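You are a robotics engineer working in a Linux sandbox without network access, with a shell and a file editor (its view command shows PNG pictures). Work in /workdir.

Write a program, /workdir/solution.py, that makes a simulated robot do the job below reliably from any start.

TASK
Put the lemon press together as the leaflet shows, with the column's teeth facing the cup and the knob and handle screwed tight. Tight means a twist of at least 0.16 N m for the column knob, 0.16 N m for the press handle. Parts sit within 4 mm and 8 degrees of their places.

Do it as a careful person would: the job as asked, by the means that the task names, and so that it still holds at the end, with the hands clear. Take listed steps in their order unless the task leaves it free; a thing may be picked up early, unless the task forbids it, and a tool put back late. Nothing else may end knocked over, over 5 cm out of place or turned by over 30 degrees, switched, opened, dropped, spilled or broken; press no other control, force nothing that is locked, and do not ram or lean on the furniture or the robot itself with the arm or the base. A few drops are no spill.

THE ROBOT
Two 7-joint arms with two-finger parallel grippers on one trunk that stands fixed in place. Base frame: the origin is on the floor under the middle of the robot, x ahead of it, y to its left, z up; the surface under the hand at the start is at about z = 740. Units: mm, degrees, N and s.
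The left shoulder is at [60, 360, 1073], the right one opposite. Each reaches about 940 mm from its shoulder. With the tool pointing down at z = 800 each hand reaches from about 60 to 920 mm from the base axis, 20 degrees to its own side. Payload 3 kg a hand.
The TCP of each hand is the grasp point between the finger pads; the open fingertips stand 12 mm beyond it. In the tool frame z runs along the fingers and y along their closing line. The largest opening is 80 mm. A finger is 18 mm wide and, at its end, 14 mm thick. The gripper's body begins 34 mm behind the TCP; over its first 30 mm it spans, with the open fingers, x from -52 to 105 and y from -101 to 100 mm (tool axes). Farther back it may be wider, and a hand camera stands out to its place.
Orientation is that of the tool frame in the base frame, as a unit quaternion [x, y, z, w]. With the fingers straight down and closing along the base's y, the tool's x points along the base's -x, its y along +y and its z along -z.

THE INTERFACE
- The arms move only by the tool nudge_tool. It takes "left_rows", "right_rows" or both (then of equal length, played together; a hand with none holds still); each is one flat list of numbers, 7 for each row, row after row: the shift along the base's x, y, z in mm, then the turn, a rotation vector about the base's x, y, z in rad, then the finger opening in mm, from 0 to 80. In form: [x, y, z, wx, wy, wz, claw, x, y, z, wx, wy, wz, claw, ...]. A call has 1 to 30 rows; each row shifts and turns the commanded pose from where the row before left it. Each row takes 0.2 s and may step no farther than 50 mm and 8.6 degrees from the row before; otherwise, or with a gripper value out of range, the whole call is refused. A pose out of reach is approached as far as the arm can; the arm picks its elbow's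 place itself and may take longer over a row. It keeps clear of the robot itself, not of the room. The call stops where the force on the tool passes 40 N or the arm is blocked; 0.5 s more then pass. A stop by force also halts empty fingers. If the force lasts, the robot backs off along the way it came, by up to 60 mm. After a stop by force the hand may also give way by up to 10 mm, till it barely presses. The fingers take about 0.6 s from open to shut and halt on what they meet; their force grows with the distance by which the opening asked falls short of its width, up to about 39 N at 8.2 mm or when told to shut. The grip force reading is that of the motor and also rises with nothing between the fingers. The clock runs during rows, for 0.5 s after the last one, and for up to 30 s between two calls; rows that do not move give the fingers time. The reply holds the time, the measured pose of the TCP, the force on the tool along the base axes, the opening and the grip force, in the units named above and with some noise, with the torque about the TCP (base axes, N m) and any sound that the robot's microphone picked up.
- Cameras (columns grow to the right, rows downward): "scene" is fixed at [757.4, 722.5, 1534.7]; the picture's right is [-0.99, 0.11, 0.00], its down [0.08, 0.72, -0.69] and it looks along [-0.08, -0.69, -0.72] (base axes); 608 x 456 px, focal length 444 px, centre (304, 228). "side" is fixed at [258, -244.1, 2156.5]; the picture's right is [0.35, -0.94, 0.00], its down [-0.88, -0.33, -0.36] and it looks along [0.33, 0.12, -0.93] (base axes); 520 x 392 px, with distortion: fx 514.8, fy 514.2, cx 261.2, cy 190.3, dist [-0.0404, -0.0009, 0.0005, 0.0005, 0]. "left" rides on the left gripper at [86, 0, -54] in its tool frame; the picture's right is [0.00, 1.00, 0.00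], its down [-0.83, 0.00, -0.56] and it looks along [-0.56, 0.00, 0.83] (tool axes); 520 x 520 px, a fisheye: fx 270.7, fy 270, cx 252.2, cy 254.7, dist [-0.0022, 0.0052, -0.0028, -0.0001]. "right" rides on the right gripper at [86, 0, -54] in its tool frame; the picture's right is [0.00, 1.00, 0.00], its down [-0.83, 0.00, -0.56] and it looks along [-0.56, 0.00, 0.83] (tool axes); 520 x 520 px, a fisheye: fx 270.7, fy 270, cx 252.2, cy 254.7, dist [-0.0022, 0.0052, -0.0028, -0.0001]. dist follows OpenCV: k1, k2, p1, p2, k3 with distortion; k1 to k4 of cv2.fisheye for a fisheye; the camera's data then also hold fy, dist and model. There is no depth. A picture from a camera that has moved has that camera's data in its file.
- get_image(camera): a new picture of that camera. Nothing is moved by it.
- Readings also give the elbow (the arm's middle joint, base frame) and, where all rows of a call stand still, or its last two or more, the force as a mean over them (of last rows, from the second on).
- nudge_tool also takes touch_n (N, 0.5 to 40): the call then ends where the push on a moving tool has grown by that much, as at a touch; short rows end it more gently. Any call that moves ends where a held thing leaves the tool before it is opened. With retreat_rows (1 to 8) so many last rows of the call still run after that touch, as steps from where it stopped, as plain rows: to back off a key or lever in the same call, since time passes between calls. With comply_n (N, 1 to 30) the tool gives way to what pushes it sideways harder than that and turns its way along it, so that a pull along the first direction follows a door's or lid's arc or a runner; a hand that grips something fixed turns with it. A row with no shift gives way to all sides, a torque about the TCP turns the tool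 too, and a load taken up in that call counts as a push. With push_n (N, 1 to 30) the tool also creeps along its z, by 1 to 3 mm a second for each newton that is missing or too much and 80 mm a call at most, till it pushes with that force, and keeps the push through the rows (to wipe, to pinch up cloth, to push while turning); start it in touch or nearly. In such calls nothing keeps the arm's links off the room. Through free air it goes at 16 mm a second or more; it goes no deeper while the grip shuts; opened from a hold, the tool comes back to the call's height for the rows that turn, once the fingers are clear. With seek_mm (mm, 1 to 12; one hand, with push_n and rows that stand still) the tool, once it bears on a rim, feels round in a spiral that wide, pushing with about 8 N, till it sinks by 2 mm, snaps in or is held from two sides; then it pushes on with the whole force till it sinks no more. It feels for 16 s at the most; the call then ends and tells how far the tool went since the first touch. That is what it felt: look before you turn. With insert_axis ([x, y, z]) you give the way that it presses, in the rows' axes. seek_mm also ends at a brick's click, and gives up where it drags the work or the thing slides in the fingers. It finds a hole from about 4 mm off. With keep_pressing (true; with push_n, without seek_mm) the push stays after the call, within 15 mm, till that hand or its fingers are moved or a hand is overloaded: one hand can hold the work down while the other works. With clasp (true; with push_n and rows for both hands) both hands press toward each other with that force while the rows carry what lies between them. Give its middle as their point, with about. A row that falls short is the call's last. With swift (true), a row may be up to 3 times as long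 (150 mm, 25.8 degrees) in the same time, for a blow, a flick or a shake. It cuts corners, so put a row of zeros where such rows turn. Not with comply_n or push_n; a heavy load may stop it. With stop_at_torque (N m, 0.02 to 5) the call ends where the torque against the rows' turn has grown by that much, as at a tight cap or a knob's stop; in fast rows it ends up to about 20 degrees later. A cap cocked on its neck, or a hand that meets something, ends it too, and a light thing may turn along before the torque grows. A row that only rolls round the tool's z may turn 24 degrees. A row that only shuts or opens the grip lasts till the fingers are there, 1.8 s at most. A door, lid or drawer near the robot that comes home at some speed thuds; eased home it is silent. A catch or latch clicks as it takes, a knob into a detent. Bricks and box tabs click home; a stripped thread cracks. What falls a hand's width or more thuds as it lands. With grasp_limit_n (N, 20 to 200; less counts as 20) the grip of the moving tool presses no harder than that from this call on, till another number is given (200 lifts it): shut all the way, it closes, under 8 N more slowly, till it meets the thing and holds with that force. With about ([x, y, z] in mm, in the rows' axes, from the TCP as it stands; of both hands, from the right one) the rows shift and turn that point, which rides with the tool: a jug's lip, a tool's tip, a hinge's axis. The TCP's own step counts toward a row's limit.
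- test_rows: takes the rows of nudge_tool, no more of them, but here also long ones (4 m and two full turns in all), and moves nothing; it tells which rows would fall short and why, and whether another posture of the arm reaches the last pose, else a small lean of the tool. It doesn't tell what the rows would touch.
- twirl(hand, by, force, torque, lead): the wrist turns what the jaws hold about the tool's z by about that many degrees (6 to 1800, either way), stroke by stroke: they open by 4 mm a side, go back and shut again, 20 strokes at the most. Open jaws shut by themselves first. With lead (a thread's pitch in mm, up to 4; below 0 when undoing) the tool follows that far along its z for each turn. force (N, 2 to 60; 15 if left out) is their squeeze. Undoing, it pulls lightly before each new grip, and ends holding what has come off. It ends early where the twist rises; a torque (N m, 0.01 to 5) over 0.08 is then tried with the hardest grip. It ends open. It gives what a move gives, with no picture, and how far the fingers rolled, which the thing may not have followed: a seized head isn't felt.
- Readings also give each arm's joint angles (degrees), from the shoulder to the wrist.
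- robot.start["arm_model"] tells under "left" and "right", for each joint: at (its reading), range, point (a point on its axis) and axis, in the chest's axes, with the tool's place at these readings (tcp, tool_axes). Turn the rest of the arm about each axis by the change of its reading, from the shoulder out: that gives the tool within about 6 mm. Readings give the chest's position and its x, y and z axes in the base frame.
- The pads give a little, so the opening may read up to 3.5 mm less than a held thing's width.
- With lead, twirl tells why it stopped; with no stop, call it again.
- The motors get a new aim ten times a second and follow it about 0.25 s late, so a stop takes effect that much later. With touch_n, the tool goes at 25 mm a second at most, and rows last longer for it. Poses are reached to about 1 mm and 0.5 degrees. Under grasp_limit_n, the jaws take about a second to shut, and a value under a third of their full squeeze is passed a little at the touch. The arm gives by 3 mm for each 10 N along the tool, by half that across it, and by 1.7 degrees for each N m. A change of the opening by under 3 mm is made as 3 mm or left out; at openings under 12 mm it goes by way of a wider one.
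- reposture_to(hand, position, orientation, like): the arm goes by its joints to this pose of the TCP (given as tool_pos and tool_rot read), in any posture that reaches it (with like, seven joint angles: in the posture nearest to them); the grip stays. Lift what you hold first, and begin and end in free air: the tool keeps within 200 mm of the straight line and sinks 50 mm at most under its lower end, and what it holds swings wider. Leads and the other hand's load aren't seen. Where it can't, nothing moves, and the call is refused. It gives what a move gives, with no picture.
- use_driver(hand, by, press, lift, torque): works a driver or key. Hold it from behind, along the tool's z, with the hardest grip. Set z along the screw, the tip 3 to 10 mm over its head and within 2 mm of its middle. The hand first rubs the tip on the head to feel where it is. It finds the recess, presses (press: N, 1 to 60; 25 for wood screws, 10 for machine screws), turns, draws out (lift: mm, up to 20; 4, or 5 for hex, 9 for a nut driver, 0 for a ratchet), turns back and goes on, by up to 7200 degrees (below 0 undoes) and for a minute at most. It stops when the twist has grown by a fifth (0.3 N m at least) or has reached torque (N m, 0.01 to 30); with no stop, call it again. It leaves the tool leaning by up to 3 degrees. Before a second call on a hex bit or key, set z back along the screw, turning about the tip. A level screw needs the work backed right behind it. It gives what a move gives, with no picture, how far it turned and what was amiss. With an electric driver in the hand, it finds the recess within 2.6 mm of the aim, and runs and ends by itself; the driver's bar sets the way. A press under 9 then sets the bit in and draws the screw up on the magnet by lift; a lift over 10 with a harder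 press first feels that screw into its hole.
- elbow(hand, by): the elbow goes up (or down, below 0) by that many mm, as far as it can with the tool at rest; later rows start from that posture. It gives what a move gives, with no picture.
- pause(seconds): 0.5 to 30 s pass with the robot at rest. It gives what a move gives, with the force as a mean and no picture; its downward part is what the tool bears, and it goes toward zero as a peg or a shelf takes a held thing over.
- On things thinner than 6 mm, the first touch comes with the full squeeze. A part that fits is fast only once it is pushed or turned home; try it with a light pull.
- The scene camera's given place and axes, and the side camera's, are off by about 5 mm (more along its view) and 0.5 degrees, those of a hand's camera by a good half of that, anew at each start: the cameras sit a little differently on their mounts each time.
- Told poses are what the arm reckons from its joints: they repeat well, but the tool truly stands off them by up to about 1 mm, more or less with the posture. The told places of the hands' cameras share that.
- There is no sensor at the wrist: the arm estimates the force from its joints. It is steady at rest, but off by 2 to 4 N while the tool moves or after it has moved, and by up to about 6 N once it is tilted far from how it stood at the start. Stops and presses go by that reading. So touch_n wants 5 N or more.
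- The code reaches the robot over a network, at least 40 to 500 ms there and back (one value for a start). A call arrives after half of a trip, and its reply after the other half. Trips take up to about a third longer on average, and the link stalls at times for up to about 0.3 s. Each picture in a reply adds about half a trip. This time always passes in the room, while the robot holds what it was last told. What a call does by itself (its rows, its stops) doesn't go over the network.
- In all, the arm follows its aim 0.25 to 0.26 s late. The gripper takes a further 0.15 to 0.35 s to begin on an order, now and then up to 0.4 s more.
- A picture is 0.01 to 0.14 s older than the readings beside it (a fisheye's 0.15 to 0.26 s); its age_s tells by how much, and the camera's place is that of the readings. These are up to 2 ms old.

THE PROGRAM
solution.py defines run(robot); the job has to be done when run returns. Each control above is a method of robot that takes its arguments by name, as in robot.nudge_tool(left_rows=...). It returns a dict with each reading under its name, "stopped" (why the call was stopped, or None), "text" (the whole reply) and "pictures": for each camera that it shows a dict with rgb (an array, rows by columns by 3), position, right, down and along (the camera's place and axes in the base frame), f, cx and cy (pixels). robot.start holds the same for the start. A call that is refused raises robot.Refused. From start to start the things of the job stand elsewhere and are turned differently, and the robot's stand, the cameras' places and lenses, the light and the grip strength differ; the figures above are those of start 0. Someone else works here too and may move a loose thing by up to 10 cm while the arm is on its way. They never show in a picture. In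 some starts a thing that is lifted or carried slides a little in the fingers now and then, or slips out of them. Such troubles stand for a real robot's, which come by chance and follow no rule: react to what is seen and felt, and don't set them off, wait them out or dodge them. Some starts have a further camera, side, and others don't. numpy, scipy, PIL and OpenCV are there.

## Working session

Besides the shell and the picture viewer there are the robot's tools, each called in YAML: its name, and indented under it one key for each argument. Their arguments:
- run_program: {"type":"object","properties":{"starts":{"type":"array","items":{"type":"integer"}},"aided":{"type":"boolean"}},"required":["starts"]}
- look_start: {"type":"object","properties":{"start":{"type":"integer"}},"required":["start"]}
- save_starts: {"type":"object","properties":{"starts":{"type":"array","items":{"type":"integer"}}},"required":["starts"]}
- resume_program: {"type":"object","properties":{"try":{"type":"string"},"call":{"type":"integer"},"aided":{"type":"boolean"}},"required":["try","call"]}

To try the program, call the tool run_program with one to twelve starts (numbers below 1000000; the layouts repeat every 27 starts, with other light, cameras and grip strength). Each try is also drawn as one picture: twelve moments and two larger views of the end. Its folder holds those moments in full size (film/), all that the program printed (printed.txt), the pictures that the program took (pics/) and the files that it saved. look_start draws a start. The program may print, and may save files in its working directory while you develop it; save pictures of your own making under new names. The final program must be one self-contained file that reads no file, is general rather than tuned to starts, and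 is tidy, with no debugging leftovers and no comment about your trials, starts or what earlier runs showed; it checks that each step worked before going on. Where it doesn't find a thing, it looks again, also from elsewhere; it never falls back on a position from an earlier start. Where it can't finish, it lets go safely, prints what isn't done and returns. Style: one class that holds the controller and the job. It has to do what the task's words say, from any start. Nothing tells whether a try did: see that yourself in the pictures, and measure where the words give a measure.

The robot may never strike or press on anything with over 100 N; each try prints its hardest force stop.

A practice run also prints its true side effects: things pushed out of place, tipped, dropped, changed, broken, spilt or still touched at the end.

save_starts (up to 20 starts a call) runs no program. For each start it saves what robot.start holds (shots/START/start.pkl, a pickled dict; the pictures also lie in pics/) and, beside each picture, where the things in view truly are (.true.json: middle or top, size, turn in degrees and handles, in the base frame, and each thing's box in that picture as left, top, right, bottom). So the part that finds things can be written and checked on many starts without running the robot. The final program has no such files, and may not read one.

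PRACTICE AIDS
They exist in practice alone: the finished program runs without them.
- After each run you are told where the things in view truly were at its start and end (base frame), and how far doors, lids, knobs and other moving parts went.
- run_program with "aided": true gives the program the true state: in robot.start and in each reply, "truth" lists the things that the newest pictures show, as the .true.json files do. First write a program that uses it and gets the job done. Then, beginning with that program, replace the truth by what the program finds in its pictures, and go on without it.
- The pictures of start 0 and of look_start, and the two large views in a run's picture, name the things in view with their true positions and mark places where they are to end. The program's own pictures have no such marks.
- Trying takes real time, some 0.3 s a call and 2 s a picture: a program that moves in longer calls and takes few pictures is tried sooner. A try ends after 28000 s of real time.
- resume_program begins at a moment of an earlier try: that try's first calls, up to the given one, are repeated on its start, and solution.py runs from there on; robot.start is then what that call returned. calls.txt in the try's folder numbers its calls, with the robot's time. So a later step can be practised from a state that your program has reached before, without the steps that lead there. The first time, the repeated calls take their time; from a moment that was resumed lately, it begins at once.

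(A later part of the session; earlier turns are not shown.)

```bash
cd /workdir; sed -n 1,430p src/60_job.py
```

```text
# ---------------------------------------------------------------- the controller and the job

SEARCH_ORDER = ("leaflet", "foot", "block", "arm", "head", "strainer", "funnel", "cup", "column", "handle", "spring",
                "knob")
STATIONS = dict(left=((560, 290, 80), (640, 470, 20), (790, 280, 50), (660, 90, 80)),        # x, y and finger gap
                right=((560, -250, 80), (640, -360, 20), (770, -260, 50), (660, -60, 80)))
SHIFTS = ((0, 0), (-50, 40), (10, -45))                         # of all stations, round by round
SURE_MATCH, GOOD_MATCH, POOR_MATCH = 0.62, 0.45, 0.35
ON_TABLE = (2, 0.3, 0.01, 2)                                    # the doubt about a thing that has been found
NUDGED = (6, 0.3, 0.01, 4)                                      # the same, if it may have been touched since
PROBES = ((0, 0), (0, 0), (1.5, 0), (-1.5, 0), (0, 1.5), (0, -1.5))
PITCH, TIGHT = 1.25, 0.16
MOST_TRIES = 9


class LemonPressJob:
    """Moves one part at a time, as the state of the table calls for.

    An InterruptedError tells that a move went wrong: everything is then looked at anew. A RuntimeError ends the job.
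    """

    def __init__(self, robot):
        self.robot = robot
        self.readings = dict(robot.start)
        self.gaps = dict.fromkeys(HANDS, 80.0)
        self.mounts = {}                                        # each hand's camera in its tool frame
        self.table = ANYWHERE
        self.poses = {}                                         # the things that are found and not held
        self.fitted = {}                                        # the parts on the foot, in its frame
        self.riders = dict(foot=self.fitted, block=dict(IN_BLOCK))
        self.tightened = set()
        self.site = None                                        # where the foot is to stand
        self.held = None
        self.tries = Counter()                                  # how often a hand has gone for each part
        self.failures = []                                      # the plans that went wrong
        self.doubted = set()                                    # the things that once seemed to have been moved

    # ------------------------------------------------------------ moving

    def call(self, control, **arguments):
        """Uses one of the robot's controls. Returns why it was stopped, or None."""
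        reply = getattr(self.robot, control)(**arguments)
        self.readings.update(reply)
        if self.held and reply["stopped"]:
            self.readings.update(self.robot.pause(seconds=1))
        if self.held and self.readings[self.held.hand + "_finger_gap"] < PARTS[self.held.name].width / 2:
            name = self.held.name
            self.let_go()                                       # the fingers may have caught it by an edge
            raise InterruptedError(f"the {name} slipped out of the fingers")
        return reply["stopped"]

    def tool(self, hand):
        turn = Rotation.from_quat(self.readings[hand + "_tool_rot"]).as_rotvec(degrees=True)
        return frame(self.readings[hand + "_tool_pos"], turn)

    def miss(self, hand, goal):
        """How far the tool is from a goal: the larger of the mm and the degrees."""
        error = inverse(goal) @ self.tool(hand)
        return max(length(error[:3, 3]), length(turn_of(error)))

    def follow(self, hand, way, **options):
        """Goes through these poses, a row for each, and rests for a row. Returns why the arm was stopped, or None."""
        way = [*way, way[-1]]
        for first in range(0, len(way) - 1, 30):
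            rows = rows_along(way[first:first + 31], self.gaps[hand])
            stopped = self.call("nudge_tool", **{hand + "_rows": rows}, **options)
            if stopped:
                return stopped
        return None

    def move(self, hand, goal, step=40.0, turn_step=7.0, **options):
        return self.follow(hand, between(hand, self.tool(hand), goal, step, turn_step), **options)

    def settle(self, hand, goal, tries=3):
        for _ in range(tries):
            if self.miss(hand, goal) < 0.6 or self.move(hand, goal, 10):
                break

    def set_gap(self, hand, gap):
        self.gaps[hand] = min(gap, 80.0)
        self.call("nudge_tool", **{hand + "_rows": [0.0] * 6 + [self.gaps[hand]]})

    def wall(self):
        """The y of the table's right end, where the wall is."""
        return GRID[self.table][:, 1].min()

    def obstacles(self, poses):
        """The height map of these things, with a wall behind the table, at its right and a little way to its left."""
        within = np.logical_or.accumulate((self.table | np.roll(self.table, 22, 1))[::-1])[::-1]
        within = widened(within.astype(np.uint8), 32)
        return np.maximum(height_map(poses), np.where(within, 0, TABLE + 200)).astype(np.float32)

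    def things_about(self):
        """The things to keep clear of: those that are found, and a lost part where it may have stayed on the press."""
        due = [name for name in self.loose_parts() if self.base_is_ready(name) and not self.held]
        return {**{name: shifted(seat_of(name, self.poses), z=PARTS[name].entry) for name in due}, **self.poses}

    def clear_levels(self, hand, poses):
        """The height to which each of these tool poses must rise for the arm, with what it holds, to be clear."""
        groups, floor = list(body_points(hand, poses, self.gaps[hand])), TABLE + 45
        if self.held:
            groups.append(apply(poses @ self.held.pose, CLOUDS[self.held.name][::3]))
            floor = TABLE if self.held.name == "foot" else floor
        limit = np.maximum(widened(self.obstacles(self.things_about()), 20), floor) + 14
        lacking = np.max([(limit[cells_of(points)] - points[..., 2]).max(-1) for points in groups], 0)
        return poses[:, 2, 3] + np.maximum(lacking, 0)

    def within_reach(self, hand, pose):
        """The pose raised clear of everything, and drawn towards the shoulder till the arm is not at a stretch."""
        inward = unit((SHOULDERS[hand] - pose[:3, 3]) * [1, 1, 0])
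        poses = np.array([shifted(pose, *distance * inward) for distance in range(0, 150, 8)])
        poses[:, 2, 3] = self.clear_levels(hand, poses)
        return poses[np.argmax(posture(hand, poses).span < 708)]

    def route(self, hand, goal, step):
        """The way from above the tool to above the goal, over whatever is between. A load is kept low."""
        way = between(hand, self.tool(hand), goal, step)
        if self.held:
            way[1:-1, 2, 3] = way[:, 2, 3].min()
        rows = np.arange(len(way))
        way[:, 2, 3] = (self.clear_levels(hand, way) - 1.3 * step * abs(rows - rows[:, None])).max(1)
        return way

    def reposture(self, hand, goal, angles):
        self.call("reposture_to", hand=hand, position=goal[:3, 3].tolist(), like=[float(angle) for angle in angles],
                  orientation=Rotation.from_matrix(goal[:3, :3]).as_quat().tolist())

    def elbow_is_locked(self, hand):
        """Whether the elbow has snapped through at full stretch, so that rows cannot draw the hand back."""
        return self.readings[hand + "_joint angles"][3] < STRETCHED - 7

    def unlock_elbow(self, hand):
        if self.elbow_is_locked(hand):
            angles = np.array(self.readings[hand + "_joint angles"])
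            self.reposture(hand, self.tool(hand), angles + (STRETCHED - angles[3]) * np.array([0, -1, 0, 2, 0, -1, 0]))

    def cross(self, hand, way):
        """Follows a long way, by short stretches near the wall: the elbow drifts out, and has to be put up again."""
        limit, stopped = self.wall() + ELBOW_WIDTH, None
        while len(way) > 1 and not stopped:
            if self.readings[hand + "_elbow"][1] < limit + 32:
                self.call("elbow", hand=hand, by=60)
            rows = int(np.clip((self.readings[hand + "_elbow"][1] - limit) / 14, 1, 29))
            stopped, way = self.follow(hand, way[:rows + 1]), way[rows:]
        return stopped

    def travel(self, hand, goal, stay_up=False):
        """Goes up, across and down to the goal. Returns whether it got there."""
        heavy = self.held and self.held.name == "foot"          # its sway alone may stop the arm
        step = 12 if heavy else 20 if self.held else 30
        for _ in range(4):
            self.unlock_elbow(hand)
            way = self.route(hand, goal, step)
            end = way[-1] if stay_up else goal
            stopped = self.miss(hand, way[0]) > 2 and self.move(hand, way[0], step)
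            stopped = stopped or self.miss(hand, way[-1]) > 2 and self.cross(hand, way)
            if not stopped and self.miss(hand, way[-1]) < 9 and self.miss(hand, end) > 2:
                stopped = self.move(hand, end, step)
            if not (stopped and heavy or self.elbow_is_locked(hand)):
                break
        return self.miss(hand, end) < 9

    def go(self, hand, goal, stay_up=False):
        if not self.travel(hand, goal, stay_up):
            raise InterruptedError(f"the {hand} hand was held up on its way")

    def park(self, hand):
        rest = standing(420, 370 * SIDE[hand] + 30, TABLE + 350) @ DOWN
        if self.miss(hand, rest) > 10:
            level = max(TABLE + 290, height_map(without(self.things_about(), "leaflet")).max() + 60)
            self.move(hand, shifted(self.tool(hand), z=max(0, level - self.tool(hand)[2, 3])))
            self.reposture(hand, rest, self.robot.start[hand + "_joint angles"])

    def reaches(self, hand, poses):
        """Whether the robot reckons that the tool gets through these poses, in this order."""
        poses = [self.tool(hand), *poses]
        way = [poses[0]] + [pose for a, b in zip(poses, poses[1:]) for pose in between(hand, a, b, 200, 45)[1:]]
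        return "fall short" not in self.robot.test_rows(**{hand + "_rows": rows_along(way[:31], 80)})["text"]

    # ------------------------------------------------------------ seeing

    def look(self, hand):
        self.call("get_image", camera=hand)
        picture, tool = self.readings["pictures"][hand], self.tool(hand)
        return Record(rgb=picture["rgb"].astype(np.float32), hand=hand, tool=tool, dist=list(picture["dist"]),
                      gap=self.readings[hand + "_finger_gap"], eye=tool @ self.mounts.get(hand, CAMERA_MOUNT),
                      focal=np.array([picture["f"], picture["fy"]]), centre=np.array([picture["cx"], picture["cy"]]))

    def look_about(self, hand, pose):
        """Views from either side of a pose, as low as is safe."""
        sides = [self.within_reach(hand, pose @ frame((0, side, 0))) for side in (-50, 50)]
        return [self.look(hand) for side in sides if self.travel(hand, side, stay_up=True)]

    def look_round_press(self, hand):
        """Slanting views of the press from three sides."""
        middle = (self.poses["foot"] @ frame((0, -45, 115)))[:3, 3]
        facing = math.degrees(math.atan2(*(middle - SHOULDERS[hand])[1::-1]))
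        poses = np.array([standing(*middle, facing + yaw) @ frame((-105, 0, 80)) @ DOWN for yaw in (-70, 0, 70)])
        self.gaps[hand] = 80.0
        return [self.look(hand) for pose in poses if self.travel(hand, self.within_reach(hand, pose))]

    def calibrate(self, hand, views):
        """Finds how the camera sits on its mount, from where it sees its own fingers."""
        sights = [(Record(**{**vars(view), "eye": CAMERA_MOUNT}), both_fingers(FINGER_LINES, view.gap), [])
                  for view in views]
        result = fit(sights, CAMERA_MOUNT, (1.9, 1.9, 4.5, 0.2, 0.2, 0.2), 20)
        if result.match >= GOOD_MATCH:
            self.mounts[hand] = inverse(result.motion) @ CAMERA_MOUNT
            for view in views:
                view.eye = view.tool @ self.mounts[hand]

    def blockers(self, view, name):
        """The triangles that may hide a thing in a view: the hand, what it holds, and the other things."""
        faces = [apply(view.tool, joined(PALM, both_fingers(FINGER, view.gap)).faces)]
        if self.held and self.held.name != name:
            faces.append(apply(view.tool @ self.held.pose, SHAPES[self.held.name].faces))
        return faces + [apply(pose, SHAPES[other].faces) for other, pose in self.poses.items() if other != name]

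    def with_riders(self, name):
        riders = self.riders.get(name, {})
        return joined(SHAPES[name], *(placed(SHAPES[rider], pose) for rider, pose in riders.items()))

    def free_things(self):
        return [name for name in SEARCH_ORDER if all(name not in riders for riders in self.riders.values())]

    def put(self, name, pose):
        self.poses[name] = pose
        for base, riders in self.riders.items():
            if name == base:
                self.poses.update({rider: pose @ relative for rider, relative in riders.items()})
            elif name in riders:
                riders[name] = inverse(self.poses[base]) @ pose

    def forget(self, name):
        """Drops what is known of the place of a thing, and of what it carries. The press stays as it is."""
        self.riders["block"].pop(name, None)
        if name not in self.fitted:
            self.poses = without(self.poses, name, *self.riders.get(name, ()))

    def measure(self, name, pose, views, spread, reach, shape=None):
        """Fits a thing's shape to views. The spread is the doubt sideways, upward, in tilt and in yaw."""
        sideways, upward, tilt, yaw = spread
        axes = pose
        if tilt_of(pose) > 15:
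            axes, upward, tilt = frame(apply(pose, CLOUDS[name]).mean(0)), max(upward, 1), max(tilt, 2)
        elif name in PARTS and PARTS[name].is_round:
            yaw = 0.01
        sights = [(view, placed(shape or SHAPES[name], pose), self.blockers(view, name)) for view in views]
        result = fit(sights, axes, (sideways, sideways, upward, tilt, tilt, yaw), reach)
        result.pose = result.motion @ pose
        return result

    def locate(self, name, views, spread, reach=12):
        """Corrects the pose of a thing, if the views show it about where it was thought to be. Returns the match."""
        result = self.measure(name, self.poses[name], views, spread, reach)
        if name == "funnel" and name not in self.fitted:
            result = self.measure(name, self.by_its_tab(result.pose, views), views, (0.7, 0.3, 0.3, 2.5), 8)
        if result.match >= GOOD_MATCH:
            self.put(name, result.pose)
            if name == "column" and name not in self.fitted:
                self.orient(name, views, teeth, [spin(yaw) for yaw in SQUARE])
            if name == "cup" and self.failures:
                self.orient(name, views, mouth, [np.eye(4), frame((0, 0, 52), (180, 0, 0))])
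            if name == "knob":
                self.orient(name, views, bore, [np.eye(4), frame((0, 0, 20), (180, 0, 0))])
            if name == "spring" and dot(result.pose[:3, 2], (-1, 0, 2)) < 0:        # either end will do as its top
                self.put(name, result.pose @ frame((0, 0, 35.2), (180, 0, 0)))
        return result.match

    def orient(self, name, views, mark, turns):
        """Of the turns that leave a part's outline as it is, takes one that shows its mark, or else one that may."""
        poses = self.poses[name] @ np.array(turns)
        seen = np.fmax.reduce([[mark(view, pose, self.blockers(view, name)) for pose in poses] for view in views])
        self.put(name, poses[np.argmax(np.nan_to_num(seen, nan=1))])

    def by_its_tab(self, pose, views):
        """The funnel's pose, spun to where the views show its tab, if they do: the rest of it fits at any spin."""
        most = 175 if tilt_of(pose) > 15 else 28
        spun = [pose @ spin(yaw) for yaw in range(-most, most + 1, 7)]
        worths = [worth(self.measure("funnel", turn, views, (0.5, 0.5, 0.3, 1.2), 8, TAB)) for turn in spun]
        return spun[np.argmax(worths)] if max(worths) > GOOD_MATCH + 0.03 else pose

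    def locate_held(self, views):
        """Corrects the pose of the held part in the hand, in which it may have slid down or swung."""
        held = self.held
        sights = [(Record(**{**vars(view), "eye": self.mounts[held.hand]}),
                   [apply(inverse(view.tool), faces) for faces in self.blockers(view, held.name)]) for view in views]

        def attempt(pose, sights, spread, reach, bonus):
            shape = placed(SHAPES[held.name], pose)
            result = fit([(view, shape, blockers) for view, blockers in sights], np.eye(4), spread, reach)
            return Record(pose=result.motion @ pose, match=result.match, merit=result.match + bonus)

        results = [attempt(held.pose, sights, (0.8, 0.5, 0.8, 0.6, 1.5, 0.8), 8, 0.05),
                   attempt(held.pose, sights, (3, 1, 4, 1, 6, 1.5), 30, 0)]
        if max(result.match for result in results) < held.match - 0.1:
            for slide, swing in itertools.product((0, 8, 16, 24), (-18, 0, 18)):
                pose = frame(-slide * views[-1].tool[2, :3], (0, swing, 0)) @ held.pose
                results.append(attempt(pose, sights[-1:], (3, 1, 3, 1, 6, 1.5), 24, -0.05))
        best = max(results, key=lambda result: result.merit)
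        if best.match >= POOR_MATCH:
            held.pose, held.match = best.pose, best.match

    def watch(self, view):
        """Checks that a view shows the things nearby where they were."""
        for name in self.free_things():
            if name not in self.doubted and length(self.poses[name][:2, 3] - view.tool[:2, 3]) < 260:
                result = self.measure(name, self.poses[name], [view], ON_TABLE, 6)
                if result.seen > 0.5 and result.match < POOR_MATCH:
                    self.doubted.add(name)
                    raise InterruptedError(f"the {name} is not where it was")

    def find_in_block(self, name, views):
        """The best fit of a part that stands or leans in the drying block, which looks the same from both sides."""
        leans = [np.eye(4)] + [frame(turn=turn) for turn in itertools.product((-8, 0, 8), (-8, 0, 8), [0]) if any(turn)]
        places = [self.poses["block"] @ spin(yaw) @ IN_BLOCK[name] @ lean for yaw in ALONG for lean in leans]
        results = [self.measure(name, place, nearest(views, place), (2, 1, 2.5, 3), 14) for place in places]
        return max(results, key=lambda result: result.match - tilt_of(result.pose) / 200)

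    def find_on_press(self, name, views):
        """The best fit of a part at its seat, or as a jolt may have left it."""
        seat = seat_of(name, self.poses)
        seated = self.measure(name, seat, views, (1.5, 2.5, 2, 2), 16)
        jolted = [self.measure(name, seat @ jolt, views, (3, 1.5, 4, 5), 10) for jolt in JOLTED.get(name, ())]
        if name == "strainer":                                  # it rests seated, well aslant or far out on the rim
            seated.pose = seat
            jolted = [result for result in sorted(jolted, key=lambda result: -result.match)
                      if tilt_of(inverse(seat) @ result.pose) > 12 or length((result.pose - seat)[:2, 3]) > 14][:1]
            for result, doubt in zip([seated, *jolted], (1.4, 0.5)):    # its rim may pass for the funnel's
                dome = self.measure(name, result.pose, views, (doubt, doubt, 0.5, 0), 8, DOME)
                result.match = (result.match + dome.match) / 2
        return max([seated, *jolted], key=lambda result: result.match + 0.035 * (result is seated))

    def find_by_colour(self, name, rest, free, volume, views, propped=False):
        """The best fit of a thing that rests in this way, at the likeliest of the free places."""
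        shape, yaws = self.with_riders(name), np.arange(0, 360, 8.0)
        if name == "leaflet":
            free, yaws = free | True, np.arange(-135, -44, 3.0)
        elif name in PARTS and PARTS[name].is_round and abs(rest[2, 2]) > 0.99:
            yaws = yaws[:1]
        rough, fine = ((8, 3, 7, 7), (2, 1.5, 3, 2)) if propped else ((8, 0.1, 0.01, 7), ON_TABLE)
        results = []
        for place in likely_places(volume, placed(PLAIN.get(name, shape), rest), yaws, free, 6):
            near = nearest(views, place)
            pose = self.measure(name, place @ rest, near, rough, 20, shape).pose
            results.append(self.measure(name, pose, near, fine, 6, shape))
            results[-1].match = worth(results[-1]) if name in PARTS else results[-1].match
        return max(results, key=lambda result: result.match)

    def search(self, name, volumes, views):
        """Looks for a thing on the table and in the block; if it may have fallen, also on the press and on others."""
        fallen = name in STEPS[1:] and bool(self.failures)
        free = (self.table | np.roll(self.table, -8 * fallen, 0)) & ~covered(self.poses, 4)
        results = [self.find_by_colour(name, rest, free, volume, views)
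                   for rest in (rests(name) if fallen else [np.eye(4)]) for volume in volumes]
        if name in IN_BLOCK and "block" in self.poses:
            results.append(self.find_in_block(name, views))
        if fallen and self.base_is_ready(name):
            results.append(self.find_on_press(name, nearest(views, self.poses["foot"])))
        if fallen and max(result.match for result in results) < SURE_MATCH:
            unlike = [other for other in SHAPES if (other in PLASTIC) != (name in PLASTIC)]
            free = covered(without(self.poses, "leaflet"), 70) & ~covered(without(self.poses, "block", *unlike), 4)
            ways = [(rest, free) for rest in propped_rests(name)]
            ways += [(shifted(rest, z=level), free & covered({ledge: self.poses[ledge]}, 4))
                     for ledge, level in LEDGES.items() if ledge in self.poses for rest in rests(name)]
            results += [self.find_by_colour(name, *way, volumes[1], views, True) for way in ways if way[1].any()]
        best = max(results, key=lambda result: result.match + 0.03 * (tilt_of(result.pose) < 15))
        if best.match >= GOOD_MATCH:
            self.put(name, best.pose)
            self.locate(name, nearest(views, best.pose), ON_TABLE, 4)

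    def survey(self, first_round=0):
        """Looks over the table with both hands, from new places each round, till everything is found."""
        for shift in SHIFTS[first_round:]:
            views = []
            for hand, other in (HANDS, HANDS[::-1]):
                self.park(other)
                for x, y, gap in STATIONS[hand]:
                    self.gaps[hand] = gap
                    self.travel(hand, shifted(standing(x, y, TABLE + 300), *shift) @ DOWN, stay_up=True)
                    views.append(self.look(hand))
                if hand not in self.mounts:
                    self.calibrate(hand, [view for view in views if view.hand == hand])
            self.table = table_top(views)
            volumes = tone_volume(views), tone_volume(views, self.table)
            if self.fitted and "foot" in self.poses:
                views += self.look_round_press(hand)
            self.park(hand)
            for name in self.free_things():
                if name in self.poses and self.locate(name, nearest(views, self.poses[name]), NUDGED, 18) < GOOD_MATCH:
                    self.forget(name)
            for name in self.free_things():
                if name not in self.poses:
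                    self.search(name, volumes, views)
            if not self.missing():
                self.take_stock(nearest(views, self.poses["foot"]))
            if not self.missing():
                return
        raise RuntimeError("the cameras did not find the " + " and the ".join(self.missing()))

    def missing(self):
        return ([name for name in SHAPES if name not in self.poses] +
                [f"fingers of the {hand} hand" for hand in HANDS if hand not in self.mounts])

    # ------------------------------------------------------------ the state of the press

    def loose_parts(self):
        return [name for name in STEPS[1:] if name not in self.fitted]

    def base_is_ready(self, name):
        return "foot" in self.poses and PARTS[name].base in ("foot", *self.fitted)

    def over(self, name):
        """The fitted parts that bar the way to a part's seat."""
        return [other for other in STEPS[STEPS.index(name):] if other in self.fitted and other != "spring"]

    def seat_error(self, name):
        return inverse(seat_of(name, self.poses)) @ self.poses[name]

    def in_place(self, name, leeway):
        error = self.seat_error(name)
        askew = tilt_of(error) if PARTS[name].is_round else length(turn_of(error))
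        return length(error[:3, 3]) < leeway and askew < 7 and (name not in SCREWED or name in self.tightened)

    def take_stock(self, views):
        """Counts the parts that are in place as fitted, after a new look at those that a jolt may have shifted."""
        leeways = dict.fromkeys(self.fitted, 7)                 # by now these are half hidden, and seen less exactly
        for name in JOLTED:
```

```bash
cd /workdir; sed -n 430,835p src/60_job.py
```

```text
        for name in JOLTED:
            result = name in self.fitted and self.find_on_press(name, views)
            if result:
                del self.fitted[name], self.poses[name]
            if result and result.match >= GOOD_MATCH:
                self.put(name, result.pose)
        for name in self.loose_parts():
            if name in self.poses and self.base_is_ready(name) and self.in_place(name, leeways.get(name, 4)):
                self.fitted[name] = inverse(self.poses["foot"]) @ self.poses[name]

    # ------------------------------------------------------------ planning

    def at_turn_of(self, name, poses, site):
        """The things as they will stand when a part's turn has come."""
        earlier = [other for other in STEPS[:STEPS.index(name)] if other not in self.fitted]
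        return {**poses, **{other: site @ PARTS[other].seat for other in earlier}}

    def grips(self, name, hand, poses, upright=False):
        """The best holds in which a hand can take a part from among these things, and what each costs."""
        spec = PARTS[name]
        allowed = (lean_of(spec.holds) < 1) | (not upright)
        picks, cost = poses[name] @ spec.holds[allowed], spec.prices[allowed]
        if spec.is_round and not upright:                       # at a stretch, the fingers' very ends will do
            short = picks.copy()
            short[:, :2, 3] -= 12 * picks[:, :2, 2]
            picks, cost = np.concatenate([picks, short]), np.r_[cost, cost + 3]
        lifts = np.maximum(TABLE + 2 - lowest(picks, FINGERTIPS), 0)
        picks[:, 2, 3] += lifts
        cost = cost + lifts / 3 + reach_cost(hand, picks, 60)
        usable = np.isfinite(cost) & (lifts < 9) & (abs(picks[:, 2, 1]) < 0.25) & (lean_of(picks) < 52)
        groups = body_points(hand, picks[usable], spec.opening)
        cost = cost[usable] + crowding(groups, self.obstacles(without(poses, name)))
        cost[np.isinf(crowding(groups[1:], height_map({name: poses[name]})))] = np.inf
        best = np.argsort(cost)[:min(40, np.sum(cost < TOO_HARD))]
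        return inverse(poses[name]) @ picks[usable][best], cost[best]

    def grasp_cost(self, name, poses):
        return min(self.grips(name, hand, poses)[1].min(initial=np.inf) for hand in HANDS)

    def plans(self, name, goals, poses, prices=0.0, base=None, held=None):
        """Ways to bring a part to one of the goals with one grasp, or with the one it is held in; cheapest first."""
        spec, plans, on_thread = PARTS[name], [], bool(base) and name in SCREWED
        felt_for = ["column"] if base and name == "spring" else []  # unless the hand leans, it meets the column's top
        heights = self.obstacles(without(poses, name, *felt_for))
        rise = spec.entry - spec.let_go + 20 if base else 40
        for hand in [held.hand] if held else HANDS:
            holds, cost = (inverse(held.pose)[None], 0) if held else self.grips(name, hand, poses, on_thread)
            puts = goals[:, None] @ holds
            for failure in self.failures:                       # a way like one that failed costs more
                if (failure.name, failure.hand) == (name, hand):
                    cost = cost + (6 * alike(puts, failure.goal @ failure.hold) if held else
                                   3 * alike(holds, failure.hold))
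            arm = posture(hand, puts)
            rolling = abs(arm.roll - posture(hand, poses[name] @ holds).roll) / 300
            rolling += 12 * ramp(arm.roll, 60, -30) * on_thread     # the first stroke wants room
            cost = cost + np.reshape(prices, (-1, 1)) + rolling + reach_cost(hand, puts, rise)
            cost += 8 * ramp(arm.wrist[..., 1] - self.wall(), 160, 90)
            best = np.unravel_index(np.argsort(cost, None)[:min(400, np.isfinite(cost).sum())], cost.shape)
            cost = cost[best] + crowding(body_points(hand, puts[best], spec.width + 8), heights)
            plans += [Record(name=name, hand=hand, pick=poses[name] @ holds[j], hold=holds[j], goal=goals[i], base=base,
                             rise=rise, cost=total) for i, j, total in zip(*best, cost) if np.isfinite(total)]
        return sorted(plans, key=lambda plan: plan.cost)

    def seating_plans(self, name, poses):
        spec = PARTS[name]
        goals = seat_of(name, poses) @ frame((0, 0, spec.let_go)) @ spins(name, 15)
        return self.plans(name, goals, poses, base=spec.base)

    def edge_cost(self, points):
        """A cost for working near the table's edge, where what falls may be lost."""
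        return 3 * ramp(room_about(points, ~self.table), 170, 60)

    def aside_plans(self, name, for_part=None):
        """Ways to set a part on a free spot from which it can be seated, and where it is out of another's way."""
        others = without(self.poses, name)
        pose = self.tool(self.held.hand) @ self.held.pose if self.held else self.poses[name]
        taken = height_map(others) + height_map(without({"foot": self.site}, name)) + ~self.table > 0
        spots = lattice(range(580, 800, 25), range(-350, 476, 25), [0] if PARTS[name].is_round else range(0, 360, 45))
        room = room_about(apply(spots, CLOUDS[name][::20]), taken)
        reach = np.min([length(spots[:, :2, 3] - SHOULDERS[hand][:2]) for hand in HANDS], 0)
        ranks = np.where(room > 15, 4 * ramp(room, 70, 15) + 4 * ramp(reach, 680, 800), np.inf)
        ranks += length(spots[:, :2, 3] - pose[:2, 3]) / 200 + self.edge_cost(spots[:, None, :3, 3])
        ways = (spins(name, 30)[:, None] @ stances(name, pose)).reshape(-1, 4, 4)
        goals, prices = np.zeros((0, 4, 4)), []
        while len(goals) < 24 * len(ways) and np.isfinite(ranks.min()):
            index = ranks.argmin()
            there, options = {**others, name: spots[index]}, spots[index] @ ways
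            price = ranks[index]
            if for_part and self.grasp_cost(for_part, without(there, *self.movable_things(name, for_part))) > HARD:
                price += 30
            if name != "foot":
                price += cheapest(self.seating_plans(name, self.at_turn_of(name, there, self.site)), 30)
            lying, aslant = options[:, 2, 2] < 0.75, options[:, 2, 2] < 0.99
            prices.extend(price + 4 * aslant + lying * (20 + 10 * options[:, 0, 2]))
            goals = np.concatenate([goals, options])
            apart = spots - spots[index]
            ranks[length(apart[:, :2, 3]) + 40 * length(apart[:, 0, :2]) < 55] = np.inf
        prices = np.where(room_about(apply(goals, CLOUDS[name][::20]), taken) > 12, prices, np.inf)
        return self.plans(name, goals, {**others, name: pose}, prices, held=self.held)

    def feasible(self, plans):
        """The first of the plans that the robot's own reckoning agrees with."""
        for plan in plans[:3] + plans[3:120:6]:
            put = plan.goal @ plan.hold
            level = max(plan.pick[2, 3] + 50, put[2, 3] + plan.rise)
            over = [shifted(pose, z=level - pose[2, 3]) for pose in (plan.pick, put)]
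            way = [shifted(put, z=plan.rise)] if self.held else [over[0], plan.pick, *over]
            if self.reaches(plan.hand, [*way, put]):
                return plan
        return None

    def movable_things(self, *apart_from):
        names = self.loose_parts() + ["foot"] * (not self.fitted)
        return [name for name in names if name not in apart_from]

    def hindrances(self, name):
        """What had best be moved before a part is grasped."""
        place = self.poses[name][:2, 3]
        near = sorted(self.movable_things(name), key=lambda other: length(self.poses[other][:2, 3] - place))
        best, least = (), self.grasp_cost(name, self.poses)
        for group in (group for count in (1, 2, 3) for group in itertools.combinations(near[:5], count)):
            bother = sum(DETOUR[other] for other in group) / 3
            cost = bother + self.grasp_cost(name, without(self.poses, *group)) if bother < least else np.inf
            best, least = (group, cost) if cost < least else (best, least)
        return sorted(best, key=lambda other: self.grasp_cost(other, self.poses) + DETOUR[other] / 3)

    def clearing_plan(self, name):
        """The move that frees the way to a part, if it needs one."""
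        plans = (self.feasible(self.aside_plans(other, name)) for other in self.hindrances(name))
        return next(filter(None, plans), None)

    def crossed_by(self, sites):
        """For each site of the foot, which of the loose parts are in its way."""
        loose = [name for name in self.loose_parts() if name not in self.riders["block"]]
        rooms = [room_about(apply(sites, FOOTPRINT), height_map({name: self.poses[name]}) > 0) for name in loose]
        return [list(itertools.compress(loose, room < 14)) for room in np.transpose(rooms)]

    def site_cost(self, site, in_the_way):
        """What it would cost to bring the foot to a site and to build the press there."""
        poses = without(self.poses, *in_the_way)
        cost = 0 if np.allclose(site, poses["foot"]) else cheapest(self.plans("foot", site[None], poses), np.inf) / 2
        for name in STEPS[1:]:
            if name in poses:
                cost += cheapest(self.seating_plans(name, self.at_turn_of(name, poses, site)), DETOUR[name])
        return cost

    def choose_site(self):
        """Where both hands can best work on the foot."""
        sites = np.array([self.poses["foot"], *lattice(range(590, 800, 22), range(-154, 199, 22), range(0, 360, 20))])
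        outlines, crossed = apply(sites, FOOTPRINT), [[]] + self.crossed_by(sites[1:])
        price = 1 + length(outlines - outlines[0]).mean(1) / 60 + [6 * len(names) for names in crossed]
        fixed = without(self.poses, *(name for name in STEPS if name not in self.riders["block"]))
        price[room_about(outlines, height_map(fixed) + ~self.table > 0) < 12] = np.inf
        price[0] = 0
        price += self.edge_cost(apply(sites, np.array([(0, 0, 0), (41, 0, 0)])))
        ranks = price.copy()
        for name in STEPS[1:]:
            spec = PARTS[name]
            goals = (sites @ spec.seat)[:, None, None] @ spins(name, 90)[:, None]
            costs = [np.full(len(sites), DETOUR[name])]
            for hand in HANDS:
                holds, cost = self.grips(name, hand, self.poses, name in SCREWED)
                cost = cost[:8] + reach_cost(hand, goals @ holds[:8], spec.entry + 20)
                costs.append(cost.min((1, 2), initial=np.inf))
            ranks += np.min(costs, 0)
        over_stud = (sites @ PARTS["handle"].seat)[:, None] @ grasps((0, 0, 100), SQUARE, 0)
        ranks += np.minimum(*(reach_cost(hand, over_stud, 40).min(1) for hand in HANDS))
        ranks[0] = 0 if np.isfinite(ranks[0]) else np.inf
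        options = []
        for _ in range(16):
            index = ranks.argmin()
            options.append((price[index] + self.site_cost(sites[index], crossed[index]), index))
            ranks[length(outlines - outlines[index]).mean(1) < 28 * (index > 0) + 1e-6] = np.inf
        return sites[min(options)[1]]

    def preparations(self):
        """The moves that come before the next step: fetching what would be out of reach, and placing the foot."""
        if self.fitted or length(apply(self.site, FOOTPRINT) - apply(self.poses["foot"], FOOTPRINT)).mean() < 14:
            self.site = self.poses["foot"]
        in_the_way = [] if self.site is self.poses["foot"] else self.crossed_by(self.site[None])[0]
        for name in self.loose_parts():
            alone = self.at_turn_of(name, without(self.poses, *self.movable_things(name)), self.site)
            if name in in_the_way or name != self.loose_parts()[0] and self.grasp_cost(name, alone) > HARD:
                yield self.clearing_plan(name) or self.feasible(self.aside_plans(name))
        if self.site is not self.poses["foot"] and not in_the_way:
            yield self.feasible(self.plans("foot", self.site[None], self.poses)) or self.clearing_plan("foot")
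        self.site = self.poses["foot"]

    def next_plan(self):
        """The move that is due, going by where everything now is."""
        if self.held:
            return self.feasible(self.aside_plans(self.held.name))
        if self.site is None:
            self.site = self.choose_site()
        name = self.loose_parts()[0]
        for other in sorted(self.loose_parts(), key=lambda other: -lowest(self.poses[other], CLOUDS[other])):
            under = self.movable_things(other) + [*self.fitted, "foot"] * (other != name)
            plan = lies_on(other, under, self.poses) and not self.over(other) and self.feasible(self.aside_plans(other))
            if plan:
                return plan
        if self.over(name):
            return self.feasible(self.aside_plans(self.over(name)[-1]))
        plan = next(filter(None, self.preparations()), None)
        plan = plan or self.clearing_plan(name) or self.feasible(self.seating_plans(name, self.poses))
        if not plan and name == "column":                       # it stands safest in the foot, till it is turned there
            turned_seats = seat_of(name, self.poses) @ np.array([spin(yaw) for yaw in SQUARE])
            plan = self.feasible(self.plans(name, turned_seats, self.poses, base="foot"))
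        return plan or self.feasible(self.aside_plans(name))

    # ------------------------------------------------------------ handling

    def grasp(self, plan):
        """Shuts the fingers on a part, after a look at its neighbours and a close look at it."""
        name, hand, spec = plan.name, plan.hand, PARTS[plan.name]
        self.gaps[hand] = spec.opening
        self.go(hand, shifted(plan.pick, z=55), stay_up=True)
        self.watch(self.look(hand))
        self.go(hand, shifted(plan.pick, z=55))
        if self.locate(name, [self.look(hand)], (4, 0.3, 0.3, 3), 20) < GOOD_MATCH:
            self.forget(name)
            raise InterruptedError(f"the {name} is not where it was")
        pick = self.poses[name] @ plan.hold
        if length((pick - plan.pick)[:3, 3]) > 25 or length(turn_of(inverse(pick) @ plan.pick)) > 25:
            raise InterruptedError(f"the {name} stands otherwise than was thought")
        self.settle(hand, shifted(pick, z=30))
        self.move(hand, pick, 5, touch_n=8)
        if self.tool(hand)[2, 3] < pick[2, 3] + 3:
            self.settle(hand, pick, 2)
            self.set_gap(hand, 0)
        if abs(self.readings[hand + "_finger_gap"] - spec.width) > 4:
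            self.set_gap(hand, spec.opening)
            self.move(hand, shifted(pick, z=55), 9)
            self.forget(name)
            raise InterruptedError(f"the fingers missed the {name}")

    def lift(self, plan):
        """Takes the grasped part up a little, off its thread if need be, and looks how it sits in the fingers."""
        name, hand = plan.name, plan.hand
        on_thread = name in SCREWED and self.base_is_ready(name) and length(self.seat_error(name)[:3, 3]) < 20
        in_hand = inverse(self.tool(hand)) @ self.poses.pop(name)
        self.held = Record(name=name, hand=hand, pose=shifted(in_hand, y=-(in_hand @ plan.hold)[1, 3]), match=0.65)
        for riders in self.riders.values():
            riders.pop(name, None)
        if on_thread:
            self.unscrew(name, hand)
        self.move(hand, shifted(self.tool(hand), z=45 if name == "column" else 22), 6)
        self.locate_held([self.look(hand)])

    def lower(self, plan):
        """Brings the held part down on its base, or on the table, feeling about if it does not go all the way.

        Returns the pose in which it should come to rest.
        """
        name, hand, base, spec = plan.name, plan.hand, plan.base, PARTS[plan.name]
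        rise, depth = (spec.entry - spec.let_go + 7, 3) if base else (10 if name == "foot" else 25, 14)
        entered = rise - 16 if base else 0
        on_base = inverse(self.poses[base]) @ plan.goal if base else None

        def goal():
            return self.poses[base] @ on_base if base else plan.goal

        def tool_at(*offset):                                   # the foot sags in the fingers, and the table rights it
            return shifted(goal(), *offset) @ (plan.hold if name == "foot" else inverse(self.held.pose))

        def height():
            return (self.tool(hand) @ self.held.pose - goal())[2, 3]

        views = self.look_about(hand, tool_at(0, 0, rise)) if base else []
        for offset in PROBES:
            self.go(hand, tool_at(0, 0, rise + 8))
            views.append(self.look(hand))
            self.locate_held(views)
            if base and self.locate(base, views, (1.5, 0.8, 0.7, 1.2)) < POOR_MATCH:
                raise InterruptedError(f"the {base} is not where it was")
            self.settle(hand, tool_at(*offset, rise), 4 if base else 1)
            for harder in (0, 3, 6):                            # a part that is well in but binds is not drawn back
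                self.move(hand, tool_at(*offset, -depth), 4, touch_n=spec.touch + harder)
                if not base or height() > spec.slack:
                    self.locate_held([self.look(hand)])
                if not spec.slack < height() < entered:
                    break
            if height() < max(spec.slack, entered):
                return shifted(goal(), z=-spec.let_go) if base else self.tool(hand) @ self.held.pose
            self.move(hand, tool_at(*offset, rise), 6)
            views = []
        raise InterruptedError(f"the {name} does not go down")

    def release(self, hand, gap):
        """Opens the fingers by stages: a sudden release may jolt the press."""
        grip = self.readings[hand + "_finger_gap"]
        for stage in (grip - 2, grip + 1, gap):
            self.set_gap(hand, max(stage, 0))

    def let_go(self):
        """Opens the fingers a little and draws the hand up."""
        (name, hand), self.held = (self.held.name, self.held.hand), None
        self.release(hand, max(self.readings[hand + "_finger_gap"], PARTS[name].width) + 9)
        self.move(hand, shifted(self.tool(hand), z=45), 9)

    def roll(self, hand, axis, angle, sink):
        """Rolls the tool clockwise about a thread's axis, and down it. Returns the torque against that turn."""
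        self.move(hand, axis @ standing(0, 0, -sink, -angle) @ inverse(axis) @ self.tool(hand))
        return dot(self.readings[hand + "_torque"], axis[:3, 2])

    def screw_down(self, plan):
        """Runs the knob or the handle down its thread, stroke by stroke, till the twist passes TIGHT for a while.

        The torque reading is rough, so it counts from that of the first two turns, which are free.
        """
        name, hand, spec = plan.name, plan.hand, PARTS[plan.name]
        axis = self.tool(hand) @ self.held.pose
        axis = axis @ spin(120 - posture(hand, axis @ plan.hold).roll)
        torques, excess = [], 0.0
        for _ in range(18):
            self.roll(hand, axis, 0, 1)
            for _ in range(round((posture(hand, self.tool(hand)).roll + 120) / 30)):
                torques.append(self.roll(hand, axis, 30, PITCH / 12))
                excess = max(0, excess + torques[-1] - np.mean(torques[:24]) - TIGHT) * (len(torques) > 24)
                if excess > 0.5:
                    self.tightened.add(name)
                    break
            self.roll(hand, axis, -2, 1.5)                      # a column that hangs in the grip would drop and jolt
            if name in self.tightened:
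                return
            self.release(hand, spec.width + 12)
            self.settle(hand, shifted(axis, z=-min(len(torques) * PITCH / 12, spec.let_go)) @ plan.hold)
            self.set_gap(hand, 0)

    def unscrew(self, name, hand):
        self.tightened.discard(name)
        for _ in range(5):
            if "come off" in (self.call("twirl", hand=hand, by=-900, force=60, lead=-PITCH) or ""):
                return
        self.let_go()
        raise RuntimeError(f"the {name} has to come off again, but does not")

    def carry_out(self, plan):
        """Moves a part as planned, and looks where it then is."""
        name, hand = plan.name, plan.hand
        if not self.held:
            self.grasp(plan)
            self.lift(plan)
        pose = self.lower(plan)
        if plan.base and name in SCREWED:
            self.screw_down(plan)
        self.let_go()
        self.put(name, pose)
        views = self.look_about(hand, self.tool(hand)) + (self.look_round_press(hand) if plan.base else [])
        self.park(hand)
        if self.locate(name, views, (1.5, 1.5, 2, 2), 16) < GOOD_MATCH:
            self.forget(name)
            raise InterruptedError(f"the {name} is not where it was put")
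        if plan.base:
            self.take_stock(views)
        if self.missing():
            raise InterruptedError(f"the {self.missing()[0]} is not where it was")

    # ------------------------------------------------------------ the job

    def assemble(self):
        unsure, dead_ends = True, 0
        while self.loose_parts():
            if unsure and not self.held:
                self.survey(dead_ends)
                unsure = False
                continue
            plan = self.next_plan()
            dead_ends = 0 if plan else dead_ends + 1
            if dead_ends == len(SHIFTS) or plan and self.tries[plan.name] >= MOST_TRIES + 2 * bool(self.held):
                raise RuntimeError(f"there is no way to fit the {self.loose_parts()[0]}")
            if not plan:                                        # the part may have been seen wrongly
                self.forget(self.loose_parts()[0])
                unsure = True
                continue
            self.tries[plan.name] += 1
            try:
                self.carry_out(plan)
            except InterruptedError as trouble:
                print(f"Looking again: {trouble}.")
                self.failures.append(plan)
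                unsure = True
                if not self.held:
                    self.park(plan.hand)

    def withdraw(self):
        """Lowers what is still held till it touches, lets go of it, and takes both hands away."""
        with contextlib.suppress(InterruptedError, self.robot.Refused):
            if self.held:
                hand = self.held.hand
                self.move(hand, shifted(self.tool(hand), z=-350), 4, touch_n=PARTS[self.held.name].touch)
                self.let_go()
        for hand in HANDS:
            with contextlib.suppress(self.robot.Refused):
                self.park(hand)

    def run(self):
        try:
            self.assemble()
            print("The press is put together.")
        except Exception as trouble:                            # whatever it is, the hands must end empty and clear
            print(f"Stopped: {trouble}. Not fitted: {', '.join(self.loose_parts())}.")
        self.withdraw()


def run(robot):
    LemonPressJob(robot).run()
```

```bash
cd /workdir; cat src/20_shapes.py; grep -n "def apply" -A8 src/10_geometry.py; grep -n "def cloud" -A22 src/*.py; cat dev/x7.py; cat mx.sh; sed -n 1,60p dev/t16.py
```

```text
def cloud(shape, pitch):
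    """Points all over a shape, about a pitch apart, and their tones."""
    a, b, c = shape.faces.transpose(1, 0, 2)
    areas = length(np.cross(b - a, c - a))
    random = np.random.default_rng(0)
    index = random.choice(len(areas), int(3 * areas.sum() / pitch ** 2), p=areas / areas.sum())
    points = np.einsum("ni,nij->nj", random.dirichlet([1, 1, 1], len(index)), shape.faces[index])
    _, kept = np.unique(np.floor(points / pitch), axis=0, return_index=True)
    return points[kept], shape.face_tones[index][kept]


def both_fingers(finger, gap):
    one = placed(finger, frame((0, gap / 2, 0)))
    return joined(one, placed(one, np.diag([1.0, -1.0, 1.0, 1.0])))


def sleeve(half, bottom, top):
    profile = [(half, bottom), (half, top - 1), (half - 1, top), (10.6, top), (9.4, top - 1), (9.4, bottom)]
    return squared(ORANGE, profile, corners=1.2)


def rod(tone, radius, bottom, top, at=(0, 0), sides=24):
    return turned(tone, [(0, bottom), (radius, bottom), (radius, top), (0, top)], at, sides)


TAB = box(DARK, 40, 63.7, -6.8, 6.8, 38.4, 48)                  # the funnel's
DOME = turned(STEEL, [(0, 2), (19.4, 2), (19.9, 12), (17.3, 21), (10, 29), (0, 36)])    # the strainer's

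# Each part of the press stands on z = 0, turned as it is in the finished press: the cup to -y, the handle to +x.
SHAPES = dict(
    foot=joined(
        squared(ORANGE, [(0, 0), (59.5, 0), (59.5, 10), (57.5, 12), (0, 12)], (0, -45), 25, (18.8, 18.8, 42.6, 42.6)),
        sleeve(19.8, 12, 72),
        turned(ORANGE, [(32.8, 12), (32.8, 15.5), (28.4, 15.5), (28.4, 12)], (0, -70))),
    cup=turned(STEEL, [(0, 0), (26.8, 0), (27.6, 52), (27.4, 52), (26.4, 2), (0, 2)]),
    column=joined(box(STEEL, -8.8, 8.8, -8.8, 8.8, 0, 190), box(DARK, -13.8, 13.8, -13.8, 13.8, 76.5, 83),
                  rod(STEEL, 3.7, 189, 202, sides=16)),
    arm=joined(sleeve(17.8, 0, 26), box(ORANGE, -11.8, 11.8, -28, -16, 0, 11.2),
               turned(ORANGE, [(46, 0), (46, 11.7), (35.9, 11.7), (35.9, 0)], (0, -70))),
    funnel=joined(
        turned(STEEL, [(0, 0), (13.8, 0), (13.8, 3.3), (35, 23), (35, 35.2), (41, 35.2), (41, 48.8), (40.4, 48.8),
                       (40.4, 38), (33.4, 38), (33.4, 23), (10, 4), (0, 4)]), TAB),
    strainer=turned(STEEL, [(0, 0), (37.2, 0), (37.2, 2), (19.4, 2), (19.9, 12), (17.3, 21), (10, 29), (0, 36)]),
    spring=turned(DARK, [(17.6, 1.5), (17.6, 33.7), (14.8, 33.7), (14.8, 1.5)]),
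    head=joined(
        sleeve(18.6, 0, 33.8),
        squared(ORANGE, [(0, 23.8), (8.8, 23.8), (8.8, 34.3), (7.3, 35.8), (0, 35.8)], (0, -49.7), 23, 2),
        turned(STEEL, [(0, 0), (34.3, 0), (32.7, 9), (27.5, 18), (18.4, 25), (0, 28)], (0, -70)),
        placed(rod(ORANGE, 15, 17, 52.1), frame((0, 0, 16.8), (0, 90, 0))),
        rod(STEEL, 10, 28, 35, (41, 0), 16), rod(STEEL, 3.6, 34, 47, (41, 0), 16)),
    knob=turned(DARK, [(0, 0), (14.9, 0), (14.9, 15.8), (10.5, 20), (0, 20)]),
    handle=joined(
        turned(STEEL, [(0, 0), (9.5, 0), (9.5, 13.9), (4.9, 20.6), (4.9, 65), (0, 65)], sides=24),
        turned(DARK, [(0, 62.6), (9.1, 62.6), (12.8, 66.8), (12.8, 111.2), (9.6, 115), (0, 115)])),
    block=box(WOOD, -75, 75, -40, 40, 0, 36),
    leaflet=placed(prism(PAPER, [(-94.4, 0), (96, 0), (80.7, 264.6)], -215, 215), frame(turn=[120 / math.sqrt(3)] * 3)))
PLAIN = dict(cup=rod(STEEL, 27.6, 0, 52), spring=rod(DARK, 17.6, 0, 34), foot=SHAPES["foot"])    # to seek by colour
CLOUDS = {name: cloud(shape, 3)[0] for name, shape in SHAPES.items()}
IN_BLOCK = dict(column=standing(-35, 0, 6, 90), handle=standing(40, 0, 36))

# The hand, in the tool frame.
FINGER = joined(box(DARK, -9, 9, 0, 14.5, -10, 12), box(PAPER, -10.5, 10.5, 8, 21, -20, -8),
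                box(PAPER, -10.5, 10.5, 14, 27, -36, -18))
PALM = box(PAPER, -21, 21, -102, 102, -60, -34)
HAND = joined(PALM, box(PAPER, -32, 32, -104, 104, -115, -60), box(PAPER, -53, -20, -16, 16, -90, -34),
              box(DARK, 70, 106, -15, 15, -82, -40), box(DARK, 25, 80, -15, 15, -100, -55),
              box(PAPER, -45, 45, -88, 88, -200, -110))
FINGER_LINES = wire(
    [(8.68, 1.5, 8.95), (8.68, 14.4, 8.95), (8.68, 14.4, -5.5)], [(8.68, 9.39, 8.95), (8.68, 9.39, -6)],
    [(7, 7.99, -6.58), (-8.09, 7.99, -6.58), (-8.09, 1, -6.58)], [(9.75, 8.84, -9), (9.75, 17.15, -22)],
    [(9.75, 15.78, -8), (9.75, 25.52, -23), (9.75, 25.5, -33)], [(-9.75, 9.04, -8), (-9.75, 13.78, -17)])
CAMERA_MOUNT = np.array([[0, -0.827, -0.5622, 86.5], [1, 0, 0, 0], [0, -0.5622, 0.827, -54.6], [0, 0, 0, 1]])
44:def apply(poses, points):
45-    return points @ np.swapaxes(poses[..., :3, :3], -1, -2) + poses[..., None, :3, 3]
46-
47-
48-def turn_of(matrix):
49-    return Rotation.from_matrix(matrix[:3, :3]).as_rotvec(degrees=True)
50-
51-
52-def yaw_of(pose):
src/20_shapes.py:3:def cloud(shape, pitch):
src/20_shapes.py-4-    """Points all over a shape, about a pitch apart, and their tones."""
src/20_shapes.py-5-    a, b, c = shape.faces.transpose(1, 0, 2)
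src/20_shapes.py-6-    areas = length(np.cross(b - a, c - a))
src/20_shapes.py-7-    random = np.random.default_rng(0)
src/20_shapes.py-8-    index = random.choice(len(areas), int(3 * areas.sum() / pitch ** 2), p=areas / areas.sum())
src/20_shapes.py-9-    points = np.einsum("ni,nij->nj", random.dirichlet([1, 1, 1], len(index)), shape.faces[index])
src/20_shapes.py-10-    _, kept = np.unique(np.floor(points / pitch), axis=0, return_index=True)
src/20_shapes.py-11-    return points[kept], shape.face_tones[index][kept]
src/20_shapes.py-12-
src/20_shapes.py-13-
src/20_shapes.py-14-def both_fingers(finger, gap):
src/20_shapes.py-15-    one = placed(finger, frame((0, gap / 2, 0)))
src/20_shapes.py-16-    return joined(one, placed(one, np.diag([1.0, -1.0, 1.0, 1.0])))
src/20_shapes.py-17-
src/20_shapes.py-18-
src/20_shapes.py-19-def sleeve(half, bottom, top):
src/20_shapes.py-20-    profile = [(half, bottom), (half, top - 1), (half - 1, top), (10.6, top), (9.4, top - 1), (9.4, bottom)]
src/20_shapes.py-21-    return squared(ORANGE, profile, corners=1.2)
src/20_shapes.py-22-
src/20_shapes.py-23-
src/20_shapes.py-24-def rod(tone, radius, bottom, top, at=(0, 0), sides=24):
src/20_shapes.py-25-    return turned(tone, [(0, bottom), (radius, bottom), (radius, top), (0, top)], at, sides)

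def PREP(J):
    restore(J,'/workdir/runs/047_start85/v1160.pkl'); J.failures=[Record(name='',hand='')]

def restore(J,path,fitted=(),gaps=80.0):
    d=_pk.load(open(path,'rb'))
    J.poses=d['poses']; J.mounts=d['mounts']; J.riders=d['riders']; J.fitted=J.riders['foot']; J.table=d['table']; J.site=d['site']
    J.tries=d['tries']; J.tightened=d['tightened']; J.gaps=d['gaps']; J.held=d['held']; _S.truth.update({k:v for k,v in d['truth'].items() if k not in _S.truth})
    for n in fitted: J.fitted[n]=inverse(J.poses['foot'])@J.poses[n]
    if J.fitted: J.site=J.poses['foot']
#!/bin/bash
cd /workdir; cat src/*.py dev/hook.py $1 > solution.py; python3 -m py_compile solution.py
from rp import *
import sys
def views(run,ids): return [RV(run,n) for n in ids]
def JOB2(v):
    J=JOB(v); d=v.state; J.tries=d['tries']; J.tightened=d['tightened']; J.gaps=d['gaps']; J.failures=[Record(name='',hand='')]; J.reaches=lambda *a:True; return J
def desc(pl): return pl and f"{pl.name} {pl.hand} cost {pl.cost:.1f} pick lean{lean_of(pl.pick):.0f} put lean{lean_of(pl.goal@pl.hold):.0f} goal {pl.goal[:3,3].round()} t{tilt_of(pl.goal):.0f} base {pl.base}"
if __name__=='__main__':
    run,name=sys.argv[1:3]; V=views(run,list(map(int,sys.argv[3:]))); J=JOB2(V[-1]); J.poses.pop(name,None)
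    vol=tone_volume(V[:8]),tone_volume(V[:8],J.table); om=J.measure; log=[]; J.measure=lambda *a:(log.append(om(*a)),log[-1])[1]
    t0=time.time(); J.search(name,vol,V); print(f'{time.time()-t0:.0f}s',V[-1].truth[NAMES[name]])
    for r in sorted(log,key=lambda r:-r.match)[:6]: print(f'{r.match:.2f}',apply(r.pose,CLOUDS[name]).mean(0).round(),r.pose[:3,2].round(2))
    if name in J.poses:
        mont([overlay(v,[(placed(SHAPES[name],J.poses[name]),J.blockers(v,name))],350) for v in nearest(V,J.poses[name])],4,'/workdir/v.png')
        t0=time.time(); print(desc(J.next_plan()),f'{time.time()-t0:.0f}s')
```

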